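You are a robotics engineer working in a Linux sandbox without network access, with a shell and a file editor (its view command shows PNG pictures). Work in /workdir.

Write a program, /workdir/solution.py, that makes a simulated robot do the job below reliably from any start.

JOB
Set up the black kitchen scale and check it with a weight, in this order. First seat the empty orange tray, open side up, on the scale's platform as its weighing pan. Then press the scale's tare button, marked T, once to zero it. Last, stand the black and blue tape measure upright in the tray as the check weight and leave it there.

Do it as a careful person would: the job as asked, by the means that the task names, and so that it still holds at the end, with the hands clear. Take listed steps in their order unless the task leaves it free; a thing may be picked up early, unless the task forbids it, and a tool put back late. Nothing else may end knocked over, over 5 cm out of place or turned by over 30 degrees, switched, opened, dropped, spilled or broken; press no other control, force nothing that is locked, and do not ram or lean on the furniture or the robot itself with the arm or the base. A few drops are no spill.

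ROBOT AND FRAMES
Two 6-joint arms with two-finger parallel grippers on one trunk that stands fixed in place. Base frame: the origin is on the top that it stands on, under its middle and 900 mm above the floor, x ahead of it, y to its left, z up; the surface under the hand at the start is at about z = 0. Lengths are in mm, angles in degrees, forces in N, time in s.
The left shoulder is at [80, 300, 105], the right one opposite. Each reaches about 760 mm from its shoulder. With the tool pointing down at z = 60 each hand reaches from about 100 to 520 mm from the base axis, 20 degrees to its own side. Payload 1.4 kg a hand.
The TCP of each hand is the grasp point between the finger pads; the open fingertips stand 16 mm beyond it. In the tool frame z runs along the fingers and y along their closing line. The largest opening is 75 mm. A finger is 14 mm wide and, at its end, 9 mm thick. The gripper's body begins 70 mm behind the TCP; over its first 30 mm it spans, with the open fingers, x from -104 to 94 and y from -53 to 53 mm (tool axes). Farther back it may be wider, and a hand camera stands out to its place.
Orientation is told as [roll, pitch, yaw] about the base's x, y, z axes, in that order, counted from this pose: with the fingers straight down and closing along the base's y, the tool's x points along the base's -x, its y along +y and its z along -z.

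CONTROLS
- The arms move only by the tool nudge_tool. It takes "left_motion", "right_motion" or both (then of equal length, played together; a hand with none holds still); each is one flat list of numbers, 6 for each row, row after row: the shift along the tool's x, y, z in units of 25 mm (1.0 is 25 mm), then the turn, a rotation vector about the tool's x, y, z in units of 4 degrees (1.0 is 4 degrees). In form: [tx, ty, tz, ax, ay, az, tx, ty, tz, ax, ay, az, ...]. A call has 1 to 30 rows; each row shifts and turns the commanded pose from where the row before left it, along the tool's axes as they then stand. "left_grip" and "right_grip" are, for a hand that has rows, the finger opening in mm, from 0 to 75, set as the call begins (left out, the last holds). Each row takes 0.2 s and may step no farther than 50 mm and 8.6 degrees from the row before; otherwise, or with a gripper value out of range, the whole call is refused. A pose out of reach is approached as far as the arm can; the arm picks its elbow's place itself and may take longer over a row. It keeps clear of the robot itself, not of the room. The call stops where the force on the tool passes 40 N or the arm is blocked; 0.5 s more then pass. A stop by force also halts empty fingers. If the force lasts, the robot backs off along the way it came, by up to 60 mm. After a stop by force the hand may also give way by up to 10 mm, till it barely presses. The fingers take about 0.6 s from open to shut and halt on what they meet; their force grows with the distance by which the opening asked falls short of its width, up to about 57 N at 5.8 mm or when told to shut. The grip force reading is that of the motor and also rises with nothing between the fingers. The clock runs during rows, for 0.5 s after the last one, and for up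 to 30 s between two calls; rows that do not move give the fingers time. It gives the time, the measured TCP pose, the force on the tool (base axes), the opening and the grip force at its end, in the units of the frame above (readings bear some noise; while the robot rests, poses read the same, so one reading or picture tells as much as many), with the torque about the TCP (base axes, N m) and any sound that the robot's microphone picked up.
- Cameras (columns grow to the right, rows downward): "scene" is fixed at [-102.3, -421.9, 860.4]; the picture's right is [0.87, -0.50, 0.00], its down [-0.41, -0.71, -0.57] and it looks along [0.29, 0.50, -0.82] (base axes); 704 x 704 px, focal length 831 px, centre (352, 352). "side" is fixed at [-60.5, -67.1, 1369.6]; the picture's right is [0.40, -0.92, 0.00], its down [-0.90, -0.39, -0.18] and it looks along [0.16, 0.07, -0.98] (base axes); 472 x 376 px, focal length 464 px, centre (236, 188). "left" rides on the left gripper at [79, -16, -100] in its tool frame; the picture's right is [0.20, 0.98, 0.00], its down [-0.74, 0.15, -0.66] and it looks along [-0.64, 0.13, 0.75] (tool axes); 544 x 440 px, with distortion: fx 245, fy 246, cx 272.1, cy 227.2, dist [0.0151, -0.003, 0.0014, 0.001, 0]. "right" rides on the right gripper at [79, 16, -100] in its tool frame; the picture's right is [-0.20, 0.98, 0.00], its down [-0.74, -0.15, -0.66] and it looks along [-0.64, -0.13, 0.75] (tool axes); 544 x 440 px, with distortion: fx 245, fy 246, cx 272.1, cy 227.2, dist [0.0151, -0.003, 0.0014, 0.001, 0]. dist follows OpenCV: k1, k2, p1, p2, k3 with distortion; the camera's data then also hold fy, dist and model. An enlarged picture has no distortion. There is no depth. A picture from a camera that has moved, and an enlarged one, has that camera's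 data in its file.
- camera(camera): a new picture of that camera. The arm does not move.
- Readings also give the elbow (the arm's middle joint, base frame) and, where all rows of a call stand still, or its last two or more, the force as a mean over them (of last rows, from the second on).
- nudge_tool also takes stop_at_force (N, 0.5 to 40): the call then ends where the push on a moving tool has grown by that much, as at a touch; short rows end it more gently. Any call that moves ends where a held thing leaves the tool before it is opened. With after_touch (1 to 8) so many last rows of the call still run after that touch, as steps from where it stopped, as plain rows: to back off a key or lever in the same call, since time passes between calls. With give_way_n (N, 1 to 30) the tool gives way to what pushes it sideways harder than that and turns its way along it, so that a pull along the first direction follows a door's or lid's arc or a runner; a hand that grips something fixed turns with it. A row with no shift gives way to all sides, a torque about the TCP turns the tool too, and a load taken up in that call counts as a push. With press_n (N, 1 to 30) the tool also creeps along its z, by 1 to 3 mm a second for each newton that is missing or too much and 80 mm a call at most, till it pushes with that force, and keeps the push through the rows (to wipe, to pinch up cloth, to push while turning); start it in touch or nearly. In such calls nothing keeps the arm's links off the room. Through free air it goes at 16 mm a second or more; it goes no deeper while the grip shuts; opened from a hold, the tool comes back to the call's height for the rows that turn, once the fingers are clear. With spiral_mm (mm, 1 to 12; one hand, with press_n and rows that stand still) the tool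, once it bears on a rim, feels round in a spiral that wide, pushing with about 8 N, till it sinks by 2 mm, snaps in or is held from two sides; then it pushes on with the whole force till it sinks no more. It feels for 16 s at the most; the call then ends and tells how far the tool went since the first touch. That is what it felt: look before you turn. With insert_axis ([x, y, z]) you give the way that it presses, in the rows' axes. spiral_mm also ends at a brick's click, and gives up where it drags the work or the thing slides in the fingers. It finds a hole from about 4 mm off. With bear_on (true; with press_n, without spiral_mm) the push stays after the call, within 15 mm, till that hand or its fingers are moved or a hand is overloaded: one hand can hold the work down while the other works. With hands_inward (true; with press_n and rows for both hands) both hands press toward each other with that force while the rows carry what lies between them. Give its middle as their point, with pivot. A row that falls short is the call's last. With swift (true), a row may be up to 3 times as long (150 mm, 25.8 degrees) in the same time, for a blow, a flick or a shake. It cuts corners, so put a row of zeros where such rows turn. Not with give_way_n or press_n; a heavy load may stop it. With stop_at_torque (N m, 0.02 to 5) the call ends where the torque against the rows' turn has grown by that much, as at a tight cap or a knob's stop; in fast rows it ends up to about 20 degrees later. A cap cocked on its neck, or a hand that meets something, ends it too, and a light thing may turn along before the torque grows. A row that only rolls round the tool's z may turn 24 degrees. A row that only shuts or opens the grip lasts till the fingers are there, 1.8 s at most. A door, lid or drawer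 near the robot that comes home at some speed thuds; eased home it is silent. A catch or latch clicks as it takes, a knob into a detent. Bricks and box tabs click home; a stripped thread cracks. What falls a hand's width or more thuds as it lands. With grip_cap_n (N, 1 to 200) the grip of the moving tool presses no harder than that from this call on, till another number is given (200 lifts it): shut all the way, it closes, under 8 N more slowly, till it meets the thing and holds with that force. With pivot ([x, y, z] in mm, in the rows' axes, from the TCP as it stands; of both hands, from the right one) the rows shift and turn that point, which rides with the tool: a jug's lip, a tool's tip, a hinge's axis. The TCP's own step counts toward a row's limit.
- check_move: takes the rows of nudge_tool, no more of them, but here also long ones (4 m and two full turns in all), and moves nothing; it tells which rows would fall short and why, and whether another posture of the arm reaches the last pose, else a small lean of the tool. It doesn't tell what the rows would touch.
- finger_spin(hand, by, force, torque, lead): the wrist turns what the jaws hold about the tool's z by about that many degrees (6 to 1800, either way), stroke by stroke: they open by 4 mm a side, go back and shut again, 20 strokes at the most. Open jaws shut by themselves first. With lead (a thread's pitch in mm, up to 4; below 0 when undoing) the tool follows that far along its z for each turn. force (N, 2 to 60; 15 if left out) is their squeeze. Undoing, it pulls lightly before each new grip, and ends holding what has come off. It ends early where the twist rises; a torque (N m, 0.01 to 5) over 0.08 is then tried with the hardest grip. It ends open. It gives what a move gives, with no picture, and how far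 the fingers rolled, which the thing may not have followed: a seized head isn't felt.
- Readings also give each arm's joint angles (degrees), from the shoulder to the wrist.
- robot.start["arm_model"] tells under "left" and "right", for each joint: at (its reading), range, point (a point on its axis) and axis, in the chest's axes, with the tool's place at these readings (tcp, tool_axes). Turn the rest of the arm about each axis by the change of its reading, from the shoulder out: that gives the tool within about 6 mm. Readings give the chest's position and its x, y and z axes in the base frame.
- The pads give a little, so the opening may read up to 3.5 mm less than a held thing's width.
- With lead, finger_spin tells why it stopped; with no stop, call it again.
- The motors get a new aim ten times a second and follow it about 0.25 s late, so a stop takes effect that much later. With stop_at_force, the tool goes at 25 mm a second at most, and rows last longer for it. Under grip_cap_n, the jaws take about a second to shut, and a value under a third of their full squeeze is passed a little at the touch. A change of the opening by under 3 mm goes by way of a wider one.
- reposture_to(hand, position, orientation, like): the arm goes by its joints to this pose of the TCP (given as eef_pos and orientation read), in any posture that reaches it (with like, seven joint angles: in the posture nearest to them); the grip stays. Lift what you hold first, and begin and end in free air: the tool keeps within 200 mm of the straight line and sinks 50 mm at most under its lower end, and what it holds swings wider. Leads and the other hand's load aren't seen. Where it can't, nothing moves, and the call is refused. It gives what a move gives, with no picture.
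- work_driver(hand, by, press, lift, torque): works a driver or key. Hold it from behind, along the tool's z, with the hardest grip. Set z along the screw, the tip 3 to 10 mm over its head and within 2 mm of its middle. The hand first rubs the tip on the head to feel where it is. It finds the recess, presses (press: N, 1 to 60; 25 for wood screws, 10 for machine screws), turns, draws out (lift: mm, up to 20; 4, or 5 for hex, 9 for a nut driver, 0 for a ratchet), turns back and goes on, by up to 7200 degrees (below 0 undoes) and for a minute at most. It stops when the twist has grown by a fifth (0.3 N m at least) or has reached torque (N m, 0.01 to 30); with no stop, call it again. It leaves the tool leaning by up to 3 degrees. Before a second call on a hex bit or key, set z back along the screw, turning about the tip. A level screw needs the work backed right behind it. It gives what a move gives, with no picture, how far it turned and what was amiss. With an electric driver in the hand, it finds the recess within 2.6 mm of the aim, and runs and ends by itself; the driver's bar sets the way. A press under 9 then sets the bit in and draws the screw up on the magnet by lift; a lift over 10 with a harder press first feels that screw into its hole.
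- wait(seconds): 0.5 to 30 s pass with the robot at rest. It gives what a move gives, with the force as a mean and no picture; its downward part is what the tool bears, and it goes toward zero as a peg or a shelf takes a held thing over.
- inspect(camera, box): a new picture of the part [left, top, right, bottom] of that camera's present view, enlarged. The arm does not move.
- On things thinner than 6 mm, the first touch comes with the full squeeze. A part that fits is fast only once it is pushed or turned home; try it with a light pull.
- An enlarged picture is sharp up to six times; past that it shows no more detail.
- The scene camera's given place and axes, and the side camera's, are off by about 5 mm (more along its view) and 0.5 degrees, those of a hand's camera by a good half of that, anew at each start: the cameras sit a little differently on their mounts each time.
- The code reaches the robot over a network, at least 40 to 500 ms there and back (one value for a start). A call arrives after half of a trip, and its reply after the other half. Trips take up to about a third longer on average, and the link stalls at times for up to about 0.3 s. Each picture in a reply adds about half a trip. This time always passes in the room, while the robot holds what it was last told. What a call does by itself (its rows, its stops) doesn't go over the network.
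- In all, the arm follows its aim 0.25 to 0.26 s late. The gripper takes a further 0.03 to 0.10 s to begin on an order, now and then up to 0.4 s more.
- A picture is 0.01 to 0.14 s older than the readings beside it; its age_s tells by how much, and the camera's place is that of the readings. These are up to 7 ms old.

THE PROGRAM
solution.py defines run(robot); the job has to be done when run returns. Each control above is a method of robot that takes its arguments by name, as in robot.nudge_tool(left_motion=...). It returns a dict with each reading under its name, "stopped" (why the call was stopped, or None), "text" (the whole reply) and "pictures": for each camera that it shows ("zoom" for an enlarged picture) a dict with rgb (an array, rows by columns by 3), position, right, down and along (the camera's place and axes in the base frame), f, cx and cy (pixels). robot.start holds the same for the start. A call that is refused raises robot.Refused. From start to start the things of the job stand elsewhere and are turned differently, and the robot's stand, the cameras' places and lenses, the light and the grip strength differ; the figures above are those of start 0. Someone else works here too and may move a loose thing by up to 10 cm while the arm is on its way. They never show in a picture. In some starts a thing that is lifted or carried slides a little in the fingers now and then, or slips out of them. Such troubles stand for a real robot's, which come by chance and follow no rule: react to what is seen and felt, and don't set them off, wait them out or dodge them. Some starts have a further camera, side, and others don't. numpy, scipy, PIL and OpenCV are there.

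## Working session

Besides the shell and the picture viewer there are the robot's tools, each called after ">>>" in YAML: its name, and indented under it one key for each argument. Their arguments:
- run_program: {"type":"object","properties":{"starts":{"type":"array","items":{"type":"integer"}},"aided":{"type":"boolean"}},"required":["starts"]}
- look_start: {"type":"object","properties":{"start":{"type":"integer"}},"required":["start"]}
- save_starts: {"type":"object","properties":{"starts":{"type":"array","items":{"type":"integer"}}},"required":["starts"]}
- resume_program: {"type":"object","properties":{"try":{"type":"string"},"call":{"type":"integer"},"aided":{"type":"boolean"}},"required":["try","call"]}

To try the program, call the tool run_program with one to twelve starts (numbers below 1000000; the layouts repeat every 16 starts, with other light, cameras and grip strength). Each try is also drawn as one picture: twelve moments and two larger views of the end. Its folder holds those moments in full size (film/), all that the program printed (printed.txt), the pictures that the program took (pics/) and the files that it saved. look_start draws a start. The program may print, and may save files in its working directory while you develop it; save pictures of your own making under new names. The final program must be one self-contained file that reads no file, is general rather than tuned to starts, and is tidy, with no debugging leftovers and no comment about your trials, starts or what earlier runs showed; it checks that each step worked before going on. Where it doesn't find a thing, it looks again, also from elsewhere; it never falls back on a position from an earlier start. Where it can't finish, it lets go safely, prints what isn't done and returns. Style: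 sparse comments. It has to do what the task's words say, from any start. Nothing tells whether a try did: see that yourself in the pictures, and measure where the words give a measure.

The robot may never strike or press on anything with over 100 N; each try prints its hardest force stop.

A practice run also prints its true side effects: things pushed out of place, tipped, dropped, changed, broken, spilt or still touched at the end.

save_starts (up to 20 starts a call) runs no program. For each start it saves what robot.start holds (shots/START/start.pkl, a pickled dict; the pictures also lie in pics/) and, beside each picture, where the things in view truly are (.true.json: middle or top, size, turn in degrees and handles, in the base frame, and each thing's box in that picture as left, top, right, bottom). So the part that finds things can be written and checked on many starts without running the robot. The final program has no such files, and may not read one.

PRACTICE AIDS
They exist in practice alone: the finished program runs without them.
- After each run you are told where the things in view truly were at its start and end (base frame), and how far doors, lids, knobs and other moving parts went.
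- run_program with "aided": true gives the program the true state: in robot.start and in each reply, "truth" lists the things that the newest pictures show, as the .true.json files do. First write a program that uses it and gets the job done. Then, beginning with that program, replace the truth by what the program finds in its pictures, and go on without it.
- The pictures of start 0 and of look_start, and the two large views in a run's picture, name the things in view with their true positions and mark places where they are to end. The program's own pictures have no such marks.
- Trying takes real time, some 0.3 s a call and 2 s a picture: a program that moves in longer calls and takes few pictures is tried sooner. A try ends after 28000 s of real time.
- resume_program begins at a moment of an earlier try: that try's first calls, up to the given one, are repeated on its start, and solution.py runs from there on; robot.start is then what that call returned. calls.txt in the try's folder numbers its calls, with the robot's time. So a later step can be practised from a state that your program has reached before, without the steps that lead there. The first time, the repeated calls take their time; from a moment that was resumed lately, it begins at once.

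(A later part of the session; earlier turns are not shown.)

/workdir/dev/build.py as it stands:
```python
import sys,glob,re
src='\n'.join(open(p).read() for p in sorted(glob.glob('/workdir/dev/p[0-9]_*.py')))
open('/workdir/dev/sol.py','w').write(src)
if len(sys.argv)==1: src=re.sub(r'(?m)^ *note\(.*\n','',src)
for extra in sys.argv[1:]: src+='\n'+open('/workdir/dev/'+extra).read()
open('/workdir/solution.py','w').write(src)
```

```bash
cd /workdir/dev; ls; wc -l p*.py
```

```text
after.sh
base0.py
base1.py
brief.sh
build.py
calls.py
col.py
e.py
e1.py
ed.py
exp1.py
exp10.py
exp11.py
exp12.py
exp2.py
exp3.py
exp4.py
exp5.py
exp6.py
exp7.py
exp8.py
exp9.py
final_024.py
final_027.py
final_033.py
final_038.py
fitq.py
fits.py
hook.py
kin.py
map0.png
map18.png
mosaic.py
moved.py
old
p1_geom.py
p2_vision.py
p3_motion.py
p4_cell.py
p5_plan.py
p6_job.py
probe.py
probe_lift.py
rectp.py
replay.py
sheet.py
shots.py
sol.py
t_310.py
t_420.py
t_421.py
t_451.py
t_451b.py
t_458.py
t_a.py
t_b.py
t_f.py
t_f2.py
t_f3.py
t_f4.py
t_g.py
t_g2.py
t_hand.py
t_ly2.py
t_lying.py
t_mast.py
t_nb.py
t_off.py
t_oracle.py
t_plan.py
t_press.py
t_probe.py
t_probe2.py
t_probe3.py
t_probe4.py
t_r2.py
t_r3.py
t_r4.py
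t_rand.py
t_reg.py
t_rel.py
t_s.py
t_scene.py
t_slip.py
t_w.py
t_x.py
t_y.py
t_z.py
true_004.pkl
truepose.py
vis.py
  209 p1_geom.py
  369 p2_vision.py
  284 p3_motion.py
  172 p4_cell.py
  206 p5_plan.py
  269 p6_job.py
   21 probe.py
   15 probe_lift.py
 1545 total
```

```bash
cd /workdir/dev; python3 build.py; cp /workdir/solution.py final_044pre.py; cat p1_geom.py p2_vision.py
```

```text
"""Seat the tray on the kitchen scale, tare it, and stand the tape measure in the tray.

Lengths are in mm and angles in degrees; a pose is a 4x4 matrix in the base frame.
"""
import copy
import itertools
import math
from collections import Counter, namedtuple
from contextlib import suppress

import cv2
import numpy as np
from scipy import ndimage
from scipy.linalg import block_diag
from scipy.spatial.distance import cdist
from scipy.spatial.transform import Rotation

# ---------------------------------------------------------------- geometry


def turn(axis, angle):
    i, j = {'x': (1, 2), 'y': (2, 0), 'z': (0, 1)}[axis]
    c, s = math.cos(math.radians(angle)), math.sin(math.radians(angle))
    T = np.eye(4)
    T[i, i], T[i, j], T[j, i], T[j, j] = c, -s, s, c
    return T


def shift(x=0.0, y=0.0, z=0.0):
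    T = np.eye(4)
    T[:3, 3] = x, y, z
    return T


def twist(rotvec):
    T = np.eye(4)
    T[:3, :3] = cv2.Rodrigues(np.radians(np.asarray(rotvec, float)))[0]
    return T


def inv(T):
    out = np.eye(4)
    out[:3, :3] = T[:3, :3].T
    out[:3, 3] = -T[:3, :3].T @ T[:3, 3]
    return out


def carry(T, points):
    return np.asarray(points, float) @ T[:3, :3].T + T[:3, 3]


def place(T):
    return T[:3, 3]


def heading(T):
    return math.degrees(math.atan2(T[1, 0], T[0, 0]))


def lean(T):
    return math.degrees(math.acos(np.clip(T[2, 2], -1, 1)))


def rotvec(A, B):
    return Rotation.from_matrix(A[:3, :3].T @ B[:3, :3]).as_rotvec(degrees=True)


def apart(A, B):
    return np.linalg.norm(place(A) - place(B)), np.linalg.norm(rotvec(A, B))


def blend(A, B, s):
    T = A @ twist(rotvec(A, B) * s)
    T[:3, 3] = place(A) + (place(B) - place(A)) * s
    return T


def block(xs, ys, zs):
    return np.array(list(itertools.product(xs, ys, zs)), float)


def slab(length, width, radius, zs):
    """Corner points of a rounded rectangle at the heights zs."""
    return np.array([(sx * (length / 2 - radius + radius * math.cos(a)), sy * (width / 2 - radius + radius * math.sin(a)), z)
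                     for sx in (-1, 1) for sy in (-1, 1) for a in np.linspace(0, math.pi / 2, 6) for z in zs])


def wheel(x, z, radius, ys):
    return np.array([(x + radius * math.cos(a), y, z + radius * math.sin(a))
                     for a in np.arange(0, 2 * math.pi, math.pi / 12) for y in ys])


def strut(a, b, spacing=14.0):
    return np.linspace(a, b, 2 + int(math.dist(a, b) / spacing))


# ---------------------------------------------------------------- the robot

DOWN = np.diag([-1.0, 1.0, -1.0, 1.0])
SIDES = {'left': 1, 'right': -1}
UPPER_ARM, FOREARM, WRIST = 264.0, (245.0, 0.0, 60.0), 74.0
TOOL = shift(44.0, 0.0, 166.3)
JOINT_LOW = np.array([-148.0, -88.0, 2.0, -88.0, -88.0, -118.0])
JOINT_HIGH = np.array([148.0, 118.0, 175.0, 88.0, 88.0, 118.0])
FINGERTIP = 16.0


def pointing(yaw, tilt):
    """Tool turned by yaw, its fingers swung forward by tilt from straight down."""
    return turn('z', yaw) @ turn('y', -tilt) @ DOWN


def foot(side):
    return np.array([60.0, 300.0 * SIDES[side], 0.0])


def links(side, q):
    """Frames of the shoulder, elbow, wrist pitch joint, wrist centre and tool."""
    shoulder = shift(*foot(side)) @ turn('z', q[0]) @ shift(20, 0, 105) @ turn('y', q[1])
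    elbow = shoulder @ shift(z=UPPER_ARM) @ turn('y', q[2] - 90)
    pitch = elbow @ shift(*FOREARM) @ turn('y', q[3] - 90)
    wrist = pitch @ shift(z=-WRIST)
    return shoulder, elbow, pitch, wrist, wrist @ turn('x', q[4]) @ turn('z', q[5]) @ DOWN @ TOOL


def forward(side, q):
    return links(side, q)[-1]


def inverse(side, T, stretch=508.0):
    """Joint angles for a tool pose, or None if the wrist would be farther out than stretch."""
    x, y, z = place(T @ inv(TOOL)) - foot(side)
    azimuth = math.degrees(math.atan2(y, x))
    R = turn('z', -azimuth) @ T @ DOWN
    pitch = math.atan2(R[0, 2], R[2, 2])
    r, h = math.hypot(x, y) - 20 + WRIST * math.sin(pitch), z - 105 + WRIST * math.cos(pitch)
    d, fore = math.hypot(r, h), math.hypot(*FOREARM)
    if not 60 < d < stretch:
        return None
    lift = math.atan2(r, h) - math.acos((UPPER_ARM ** 2 + d * d - fore ** 2) / (2 * UPPER_ARM * d))
    bend = math.pi + math.atan2(FOREARM[2], FOREARM[0]) - math.acos((UPPER_ARM ** 2 + fore ** 2 - d * d) / (2 * UPPER_ARM * fore))
    rest = lift, bend, pitch + math.pi - lift - bend, -math.asin(np.clip(R[1, 2], -1, 1)), math.atan2(R[1, 0], R[1, 1])
    return np.array([azimuth, *np.degrees(rest)])


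# A piece is the convex hull of its points, grown by its radius.
Piece = namedtuple('Piece', 'points radius')


def finger_pieces(gap):
    pieces = []
    for s in (-1, 1):
        inner, tip, root = s * gap / 2, s * (gap / 2 + 6), s * (gap / 2 + 24)
        edges = [((7, tip, 16), (7, root, -62)), ((-7, tip, 16), (-55, root, -52)),
                 ((7, inner, 16), (7, inner, -62)), ((-7, inner, 16), (-52, inner, -40))]
        pieces.append(Piece(np.vstack([strut(a, b) for a, b in edges]), 0.0))
    return pieces


def palm_pieces(side, gap):
    s = -SIDES[side]
    return [Piece(block((-104, -78, -52), (s * (gap / 2 - 20), s * (gap / 2 + 24)), (-54, -72)), 0.0),
            Piece(block((-96, -72, -48, -24, 2), (-50, -25, 0, 25, 50), (-70, -95)), 0.0),
            Piece(strut((-44, 0, -115), (-44, 0, -180)), 31.0)]


def camera_pieces(side):
    y = -16 * SIDES[side]
    return [Piece(np.array([[82.0, y, -103.0]]), 19.0), Piece(strut((70, y, -108), (0, y, -128)), 8.0)]


def link_pieces(side, q):
    shoulder, elbow, pitch, wrist, _ = links(side, q)
    return [Piece(strut(foot(side) + (0, 0, 30), place(shoulder), 30), 46.0),
            Piece(strut(place(shoulder), place(elbow), 30), 40.0),
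            Piece(carry(elbow, strut((0, 0, 0), (40, 0, 55), 30)), 50.0),
            Piece(carry(elbow, strut((40, 0, 60), FOREARM, 30)), 38.0),
            Piece(np.vstack([strut(place(pitch), place(wrist), 30), carry(wrist, strut((30, 0, 0), (70, 0, 0), 30))]), 40.0)]


def moved(T, pieces):
    return [Piece(carry(T, p.points), p.radius) for p in pieces]


def spheres(pieces):
    return np.vstack([p.points for p in pieces]), np.concatenate([np.full(len(p.points), p.radius) for p in pieces])


# A solid is an upright box with rounded edges; with a wall it is a hollow one.
Solid = namedtuple('Solid', 'length width radius height wall')


def distance(solid, pose, points):
    x, y, z = carry(inv(pose), points).T
    a, b = np.abs(x) - solid.length / 2 + solid.radius, np.abs(y) - solid.width / 2 + solid.radius
    level = np.hypot(np.maximum(a, 0), np.maximum(b, 0)) + np.minimum(np.maximum(a, b), 0) - solid.radius
    if solid.wall:
        level = np.abs(level + solid.wall / 2) - solid.wall / 2
    upright = np.abs(z - solid.height / 2) - solid.height / 2
    return np.hypot(np.maximum(level, 0), np.maximum(upright, 0)) + np.minimum(np.maximum(level, upright), 0)


def post(radius, height):
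    return Solid(2 * radius, 2 * radius, radius, height, 0)


ARM_MOUNT = Solid(76, 204, 0, 52, 0)
MAST_FOOT = [post(51, 40), post(44, 56), post(34, 96)]
MAST_POLE = [Piece(strut((3, 0, 95), (-140, 0, 510), 20), 21.0), Piece(strut((-140, 0, 510), (-150, 0, 620), 20), 24.0)]

# ---------------------------------------------------------------- the things

# A part is convex and of one colour; facing is None for a main body, else the way its face looks.
Part = namedtuple('Part', 'points colour facing weight')
UPRIGHT = np.eye(4)


class Model(namedtuple('Model', 'name parts solid stances middle radius symmetry grain')):
    __hash__, __eq__ = object.__hash__, object.__eq__


TRAY_FLOOR = 3.0
TRAY = Model('tray', [Part(slab(149.6, 108.4, 11, (1.5, 29.7)), 'orange', None, 1.0)],
             Solid(150, 110, 10, 30, 3), [UPRIGHT], np.array([0, 0, 15.0]), 93.0, 180, 3.0)

PLATFORM = shift(14.5, 0, 18)
BUTTON = shift(-86, -55, 21)
DISPLAY = block((-98.2, -73.8), (-30.2, 30.2), (18,))
UNIT_WIDTH, DIGIT_WIDTH = 17.5, 12.0
SCALE = Model('scale', [Part(slab(220, 170, 20, (12, 18)), 'black', None, 1.0), Part(DISPLAY, 'pale', (0, 0, 1), 0.6)],
              Solid(220, 170, 18, 18, 0), [UPRIGHT], np.array([0, 0, 18.0]), 139.0, 360, 3.0)

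TAPE_PROFILE = [(32, 0), (35, 3), (35, 27), (33, 39), (30, 47.5), (25, 55), (18.5, 60), (11, 63.2), (3, 64.6)]
TAPE = Model('tape measure',
             [Part(np.array([(s * x, y, z) for x, z in TAPE_PROFILE for s in (-1, 1) for y in (-15.5, 15.5)]), 'dark', None, 1.0),
              Part(carry(shift(20.5, 0, 59) @ turn('y', 42), slab(18, 16, 6, (0, 4.5))), 'blue', (0.67, 0, 0.74), 0.4),
              Part(wheel(-1, 31, 27, (-15.5, -18.5)), 'blue', (0, -1, 0), 0.3),
              Part(wheel(-1, 31, 27, (15.5, 18.5)), 'blue', (0, 1, 0), 0.3),
              Part(block((-21, 19), (-18.5,), (18, 43)), None, (0, -1, 0), 0.0),
              Part(block((-12, 10), (18.5, 20), (7, 54)), None, (0, 1, 0), 0.0)],
             Solid(71, 37, 3, 66, 0), [UPRIGHT, shift(0, 32, 17) @ turn('x', 90), shift(0, -32, 17) @ turn('x', -90)],
             np.array([0, 0, 32.0]), 50.0, 360, 1.5)

# Tall things on the bench that the hands have to pass.
GLUE_STICK = Model('glue stick', [Part(slab(25, 25, 12.5, (10, 92)), 'purple', None, 1.0)],
                   post(14, 93), [UPRIGHT], np.array([0, 0, 50.0]), 30.0, 1, 2.0)
JAR = Model('jar', [Part(slab(56, 56, 28, (86, 102)), 'orange', None, 1.0)],
            post(33, 103), [UPRIGHT], np.array([0, 0, 95.0]), 35.0, 1, 2.0)

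# The ring round the foot of the robot's mast marks the origin.
RING = Model('ring', [Part(slab(99, 99, 49.5, (0, 40)), 'grey', None, 1.0),
                      Part(np.vstack([slab(74, 74, 4, (42, 56)), slab(52, 52, 4, (96,))]), None, (0, 0, 1), 0.0)],
             MAST_FOOT[0], [UPRIGHT], np.array([0, 0, 20.0]), 50.0, 1, 2.0)


def finger_model(gap):
    """Both fingers in the tool's frame."""
    sections = [block((front, back), (gap / 2, gap / 2 + thick), (z,))
                for z, front, back, thick in ((14.8, 5.7, -6, 2.5), (-13, 7, -27.7, 6.5), (-40, 7, -47, 17.6))]
    parts = [Part(np.vstack(pair) * (1, s, 1), 'dark', None, 1.0) for s in (-1, 1) for pair in zip(sections, sections[1:])]
    return Model('fingers', parts, None, [UPRIGHT], np.zeros(3), 50.0, 360, 1.5)


def body(model):
    return [Piece(np.vstack([part.points for part in model.parts]), 0.0)]


def outline(model):
    s = model.solid
    corners = block((-s.length / 2, s.length / 2), (-s.width / 2, s.width / 2), (0,))[[0, 1, 3, 2, 0]]
    ring = np.vstack([strut(a, b, 18) for a, b in zip(corners, corners[1:])])
    return [Piece(np.vstack([ring, ring + (0, 0, s.height)]), 0.0)]


def nearest_stance(model, pose):
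    return max(model.stances, key=lambda stance: stance[2, :3] @ pose[2, :3])


def lowest(model, pose):
    return carry(pose, body(model)[0].points)[:, 2].min()


# ---------------------------------------------------------------- pictures

BARE_BENCH = block(np.arange(-60, 160, 10), np.arange(-600, 600, 10), (0,))
WOOD_OVER_GRIPPER = np.array([0.145, -0.31, 0.95])


def ramp(x, low, high):
    return np.clip((x - low) / (high - low), 0, 1)


def hull(uv):
    return cv2.convexHull(uv.astype(np.float32), returnPoints=False).ravel()


def fill(image, uv, value, grow=0.0):
    outline = np.round(np.clip(uv[hull(uv)] - 0.5, -3e4, 3e4) * 8).astype(np.int32)
    cv2.fillConvexPoly(image, outline, value, cv2.LINE_8, 3)
    if grow >= 0.5:
        cv2.polylines(image, [np.vstack([outline, outline[:1]])], False, value, min(int(2 * grow + 1), 500), cv2.LINE_8, 3)


class View:
    """An undistorted picture with its camera, its colour maps and what the robot hides in it."""

    def __init__(self, picture, tone=None):
        self.f, self.centre = picture['f'], np.array([picture['cx'], picture['cy']])
        self.pose = np.eye(4)
        self.pose[:3] = np.stack([picture[k] for k in ('right', 'down', 'along', 'position')], 1)
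        self.pose[:3, :3] = Rotation.from_matrix(self.pose[:3, :3]).as_matrix()
        rgb = np.ascontiguousarray(picture['rgb'])
        self.size = np.array(rgb.shape[1::-1])
        self.depth = np.full(rgb.shape[:2], 1e5, np.float32)
        if 'dist' in picture:
            ideal = np.array([[self.f, 0, self.centre[0] - 0.5], [0, self.f, self.centre[1] - 0.5], [0, 0, 1]])
            real = ideal.copy()
            real[1, 1] = picture.get('fy', self.f)
            lens = real, np.asarray(picture['dist'], float), None, ideal
            self.depth[cv2.undistort(np.full(rgb.shape[:2], 255, np.uint8), *lens) < 255] = 0
            rgb = cv2.undistort(rgb, *lens)
        self.rgb = rgb
        r, g, b = np.moveaxis(np.log(cv2.GaussianBlur(rgb.astype(np.float32), (0, 0), 0.7) + 2), 2, 0)
        logs = np.stack([r - g, b - g, g], 2)
        self.tone = self.wood_tone(logs, 'dist' in picture) if tone is None else tone
        red, blue, light = np.moveaxis(logs - self.tone.astype(np.float32), 2, 0)
        dark = ramp(2.5 * np.minimum(blue, 0.6) - light, 0.65, 1.15) * ramp(red, 0.3, 0.15)
        self.maps = {
            'orange': ramp(red - blue, 0.25, 0.5) * ramp(red, 0.08, 0.2) * ramp(blue, 0.1, 0.0),
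            'grey': ramp(blue - red, 0.12, 0.3),
            'dark': dark,
            'black': dark * ramp(blue - red, 0.74, 0.6),
            'blue': ramp(blue - red, 0.5, 0.78) * ramp(red, -0.1, -0.18) * ramp(light, -2.1, -1.7),
            'pale': ramp(light, -0.75, -0.3) * ramp(blue - red, 0.15, 0.3) * ramp(blue, 0.5, 0.4),
            'purple': ramp(blue, 0.6, 0.8) * ramp(red, 0.05, 0.15)}

    def wood_tone(self, logs, on_hand):
        """Log colour of the bench top, against which all colours are judged."""
        if not on_hand:
            uv = self.project(BARE_BENCH)[0].astype(int)
            pixels = logs[tuple(uv[((uv >= 0) & (uv < self.size)).all(1)].T[::-1])]
            yellow = pixels[:, 0] - pixels[:, 1]
            return np.median(pixels[yellow > np.percentile(yellow, 75) - 0.15], 0)
        tone = np.median(logs[385:435, 200:350].reshape(-1, 3), 0) + WOOD_OVER_GRIPPER
        pixels = logs[::3, ::3].reshape(-1, 3)
        for _ in range(3):
            near = pixels[(np.abs(pixels - tone) < (0.08, 0.11, 0.6)).all(1)]
            if len(near) > 0.04 * len(pixels):
                tone = np.median(near, 0)
        return tone

    def project(self, points, pose=None):
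        local = carry(inv(self.pose if pose is None else pose), points)
        depth = np.maximum(local[..., 2], 5.0)
        return self.centre + self.f * local[..., :2] / depth[..., None], depth

    def behind(self, pieces, margin):
        """The same view with these pieces standing in it."""
        view = copy.copy(self)
        view.depth = self.depth.copy()
        for points, radius in pieces:
            uv, depth = self.project(points)
            ahead = depth > radius + 20
            if ahead.any():
                cover = np.zeros(self.depth.shape, np.uint8)
                fill(cover, uv[ahead], 1, (radius + margin) * self.f / np.median(depth[ahead]))
                view.depth[cover > 0] = np.minimum(view.depth[cover > 0], np.median(depth[ahead]))
        return view

    def box(self, point, radius):
        """The part of the picture round a point, or None if that lies outside."""
        uv, depth = self.project(point)
        reach = radius * self.f / depth
        low, high = np.clip([uv - reach, uv + reach], 0, self.size).astype(int)
        return [*map(int, low), *map(int, high)] if np.all(high - low > max(reach, 16)) else None

    def sample(self, image, uv):
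        uv = (uv - 0.5).astype(np.float32)
        return cv2.remap(image, uv[..., 0], uv[..., 1], cv2.INTER_LINEAR)

    def visible(self, uv, depth, colour):
        """Where a colour can be judged: not behind the robot, nor, if it is dark like the robot, in front of it."""
        uv = (uv - 0.5).astype(np.float32)
        free = cv2.remap(self.depth, uv[..., 0], uv[..., 1], cv2.INTER_NEAREST)
        return (free > (1e4 if colour in ('grey', 'dark', 'black') else depth)) & (depth > 5)

    def falls(self, colour, at, normals, depth, search):
        """Where a colour ends along the normals through some points, how sharply, and whether that can be seen."""
        step = np.maximum(0.5 * self.f / depth, 0.5)
        span = max(int(search * np.median(self.f / depth / step)), 3)
        line = at[:, None] + np.arange(-span - 4, span + 5)[None, :, None] * (step[:, None] * normals)[:, None]
        seen = self.visible(line, depth[:, None] + 10, colour)
        drop = ndimage.correlate1d(self.sample(self.maps[colour], line), np.array([1, 2, 2, 3, 0, -3, -2, -2, -1]) / 8, 1)
        drop = (drop * ndimage.minimum_filter1d(seen, 9, 1))[:, 4:-4]
        offsets = np.arange(-span, span + 1)
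        peak = np.argmax(drop * (1 - 0.3 * (offsets / span) ** 2), 1)
        steepest = drop[np.arange(len(at)), peak]
        around = np.clip(drop - 0.6 * steepest[:, None], 0, None) * (np.abs(offsets - offsets[peak][:, None]) <= 3)
        offset = (around * offsets).sum(1) / np.maximum(around.sum(1), 1e-6)
        return at + (offset * step)[:, None] * normals, steepest, seen[:, span:span + 9].all(1) | (steepest > 0.2)

    def overhead(self, corner, cells, grain, height, colours):
        """Each colour's map and visibility, resampled on a level grid whose columns run along x."""
        x, y = np.meshgrid(*(corner[k] + (np.arange(cells[k]) + 0.5) * grain for k in (0, 1)))
        uv, depth = self.project(np.stack([x, y, np.full_like(x, height)], -1))
        seen = {colour: self.visible(uv, depth - 30, colour).astype(np.float32) for colour in colours}
        return {colour: self.sample(self.maps[colour], uv) * seen[colour] for colour in colours}, seen


def aspect(part, pose, eye):
    """How squarely a part faces the eye, from -1 to 1."""
    toward = carry(inv(pose), eye) - part.points.mean(0)
    return 1.0 if part.facing is None else np.dot(part.facing, toward) / np.linalg.norm(toward)


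def front_to_back(model, pose, eye):
    def layer(part):
        return 0 if part.facing is None else np.sign(aspect(part, pose, eye))
    return sorted((p for p in model.parts if p.colour or layer(p) > 0), key=lambda p: (-layer(p), p.colour is not None))


def stencil(model, pose, eye, half):
    """How the thing should look on the level grid through its middle: (colour, sign, weight, mask) terms."""
    middle = carry(pose, model.middle)
    labels = np.zeros((2 * half, 2 * half), np.uint8)
    parts = front_to_back(model, pose, eye)[::-1]
    for index, part in enumerate(parts, 1):
        rays = carry(pose, part.points) - eye
        flat = eye[:2] + rays[:, :2] * ((middle[2] - eye[2]) / np.minimum(rays[:, 2:], -5))
        fill(labels, (flat - middle[:2]) / model.grain + half, index)
    halo = cv2.dilate(labels, np.ones((9, 9), np.uint8)).astype(bool) & (labels == 0)
    terms = [(model.parts[0].colour, -1, 1.0, halo)]
    for index, part in enumerate(parts, 1):
        mask = labels == index
        if part.colour:
            terms.append((part.colour, 1, part.weight * min(mask.sum() / 60, 1) * ramp(abs(aspect(part, pose, eye)), 0.2, 0.5), mask))
        if part.facing is None and len(colours_of(model)) > 1:
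            terms.append((model.parts[1].colour, -1, 0.5, mask))
    return terms


def colours_of(model):
    return {part.colour for part in model.parts if part.colour}


def match(view, model, pose, reach, yaws):
    """Best (score, pose) of the thing, slid by up to reach and turned about the vertical by one of yaws."""
    eye, middle, best = place(view.pose), carry(pose, model.middle), (-1.0, pose)
    slant = min(math.dist(middle, eye) / max(eye[2] - middle[2], 1), 4)
    half, slack = int((model.radius + model.middle[2] * slant) / model.grain) + 5, int(reach / model.grain)
    maps, seen = view.overhead(middle[:2] - (half + slack) * model.grain, (2 * (half + slack),) * 2, model.grain, middle[2],
                               colours_of(model))
    for yaw in yaws:
        turned = displaced(model, pose, (0, 0, 0, 0, 0, yaw))
        total, weights = 0.0, 0.0
        for colour, sign, weight, mask in stencil(model, turned, eye, half):
            if weight > 0 and mask.any():
                mask = (mask / mask.sum()).astype(np.float32)
                share = cv2.matchTemplate(seen[colour], mask, cv2.TM_CCORR)
                total += sign * weight * (2 * cv2.matchTemplate(maps[colour], mask, cv2.TM_CCORR) - share) / np.maximum(share, 0.4)
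                weights += weight
        row, col = np.unravel_index(np.argmax(total), total.shape)
        if total[row, col] / weights > best[0]:
            best = total[row, col] / weights, shift((col - slack) * model.grain, (row - slack) * model.grain) @ turned
    return best


def likely_spots(view, model, count=4):
    """Places on the bench where the colours of the thing gather."""
    grain, corner = 4.0, np.array([-160.0, -880.0])
    maps, seen = view.overhead(corner, (230, 440), grain, model.middle[2], colours_of(model))
    def mean(colour, width):
        size = (int(width / grain),) * 2
        return cv2.blur(maps[colour], size) / np.maximum(cv2.blur(seen[colour], size), 0.4)
    colour = model.parts[0].colour
    score = mean(colour, model.radius) - 0.6 * mean(colour, 2.6 * model.radius)
    if model is TAPE:
        score = (mean('dark', 70) - 0.6 * mean('dark', 140) - 0.5 * mean('blue', 70)) * ramp(mean('blue', 60), 0.005, 0.03)
    spots = []
    while len(spots) < count and score.max() > 0.06:
        row, col = np.unravel_index(np.argmax(score), score.shape)
        spots.append(corner + (col + 0.5, row + 0.5) * np.array(grain))
        cv2.circle(score, (int(col), int(row)), int((model.radius + 20) / grain), 0, -1)
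    return spots


def edges(view, model, pose, camera, search):
    """Points of the thing's outlines, their normals in the picture, the edges found along these, and their clearness."""
    parts, found = front_to_back(model, pose, place(camera)), []
    shapes = [view.project(carry(pose, part.points), camera) for part in parts]
    outlines = [uv[hull(uv)].astype(np.float32) for uv, _ in shapes]
    for index, (part, (uv, depth)) in enumerate(zip(parts, shapes)):
        if part.colour is None:
            continue
        detail = part.facing is not None and aspect(part, pose, place(camera)) > 0.3
        colour = part.colour if detail else model.parts[0].colour
        covers = outlines[:index] + ([] if detail else outlines[index + 1:])
        ring, pixel = hull(uv), view.f / np.median(depth)
        outline, solid = uv[ring], part.points[ring]
        steps = np.roll(outline, -1, 0) - outline
        lengths = np.linalg.norm(steps, axis=1) + 1e-9
        marks = np.linspace(0, lengths.sum(), int(np.clip(lengths.sum() / pixel / (1.3 * model.grain), 8, 200)), endpoint=False)
        k = np.searchsorted(np.cumsum(lengths), marks, 'right')
        t = (marks - np.cumsum(lengths)[k] + lengths[k]) / lengths[k]
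        near, far = depth[ring][k], np.roll(depth[ring], -1)[k]
        points = solid[k] + (t * near / (t * near + (1 - t) * far))[:, None] * (np.roll(solid, -1, 0) - solid)[k]
        at, depth = view.project(carry(pose, points), camera)
        normals = steps[k][:, ::-1] * (1, -1) / lengths[k][:, None]
        normals *= np.sign(((at - outline.mean(0)) * normals).sum(1))[:, None]
        free = np.array([all(cv2.pointPolygonTest(o, tuple(p), True) < -(pixel if detail else 0) for o in covers) for p in at])
        targets, drop, visible = view.falls(colour, at, normals, depth, search)
        shadow = (colour == 'dark') & (carry(pose, points)[:, 2] < lowest(model, pose) + 2) & (drop < 0.85)
        found.append([a[free & visible & ~shadow] for a in (points, normals, targets, ramp(drop, 0.2, 0.5), np.full(len(at), not detail))])
    return [np.concatenate(a) for a in zip(*found)]


# Support is the share of the visible outlines that edges confirm; length and marks are those of the body and of its details.
Fit = namedtuple('Fit', 'pose camera x cov support length marks surprise')


def fit(view, model, poses, cov, start=(), searches=(14, 9, 5, 3, 2), noise=2.5):
    """Fit outlines to edges. poses(x) gives the poses of the thing and the camera; x has mean zero and covariance cov."""
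    x, prior = np.r_[start, np.zeros(len(cov) - len(start))], np.linalg.inv(cov)
    for search in np.repeat(searches, 2):
        points, normals, targets, clear, main = edges(view, model, *poses(x), search)
        if len(points) < 8:
            return Fit(*poses(x), x, cov, 0.0, 0.0, 0.0, 0.0)
        def misses(x):
            pose, camera = poses(x)
            uv, depth = view.project(carry(pose, points), camera)
            return ((uv - targets) * normals).sum(1) * depth / view.f
        miss = misses(x)
        slopes = np.stack([(misses(x + 0.01 * e) - miss) / 0.01 for e in np.eye(len(x))], 1)
        weight = clear / (1 + (miss / (0.5 * search)) ** 2) / noise ** 2
        hessian = prior + slopes.T @ (weight[:, None] * slopes)
        x = x - np.linalg.solve(hessian, prior @ x + slopes.T @ (weight * miss))
    good = clear * (np.abs(misses(x)) < 2.0)
    lengths = 1.3 * model.grain * good[main].sum(), 1.3 * model.grain * good[~main].sum()
    return Fit(*poses(x), x, np.linalg.inv(hessian), good.mean(), *lengths, x @ prior @ x)


def displaced(model, pose, x):
    """The pose shifted by x[:3] and turned about its middle by x[3:], along the base's axes."""
    middle = carry(pose, model.middle)
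    return shift(*(middle + x[:3])) @ twist(x[3:6]) @ shift(*-middle) @ pose


def displacement(model, a, b):
    return np.r_[carry(b, model.middle) - carry(a, model.middle), a[:3, :3] @ rotvec(a, b)]


def fit_fixed(view, model, pose, spread=(20, 20, 0.3, 0.3, 0.3, 20)):
    return fit(view, model, lambda x: (displaced(model, pose, x), view.pose), np.diag(spread) ** 2)


def strength(found):
    return found.support * (found.length + found.marks)


def convincing(model, found, known=False):
    """Whether a fit shows the thing; where it wasn't expected, its details must show too."""
    support, marks = (0.5, 0) if known else {SCALE: (0.52, 80), TAPE: (0.6, 20), JAR: (0.7, 0)}.get(model, (0.6, 0))
    return found.support > support and found.marks >= marks and found.length + found.marks > (1.1 if known else 2.4) * model.radius


def read_display(view, scale):
    """The number of digits that the scale shows, or None if they can't be made out."""
    along, up = np.meshgrid(np.arange(27.5, -27.5, -0.2), np.arange(10.8, -10.8, -0.2))
    uv, depth = view.project(carry(scale, DISPLAY.mean(0) + np.stack([up, along, 0 * up], -1)))
    if not view.visible(uv, depth, 'pale').all():
        return None
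    green = cv2.GaussianBlur(view.sample(view.rgb[..., 1].astype(np.float32), uv), (0, 0), 1.0)
    ink = 1 - green / np.maximum(cv2.morphologyEx(green, cv2.MORPH_CLOSE, np.ones((23, 23))), 1)
    _, _, boxes, _ = cv2.connectedComponentsWithStats((ink > max(0.45 * np.percentile(ink, 97), 0.12)).astype(np.uint8))
    signs = [(left, left + width) for left, _, width, height, _ in boxes[1:] * 0.2 if height > 6 and width > 2]
    if len(signs) < 2 or abs(np.min(signs) + np.max(signs) - 55) > 8:
        return None
    return max(1, round((np.ptp(signs) - UNIT_WIDTH) / DIGIT_WIDTH))
```

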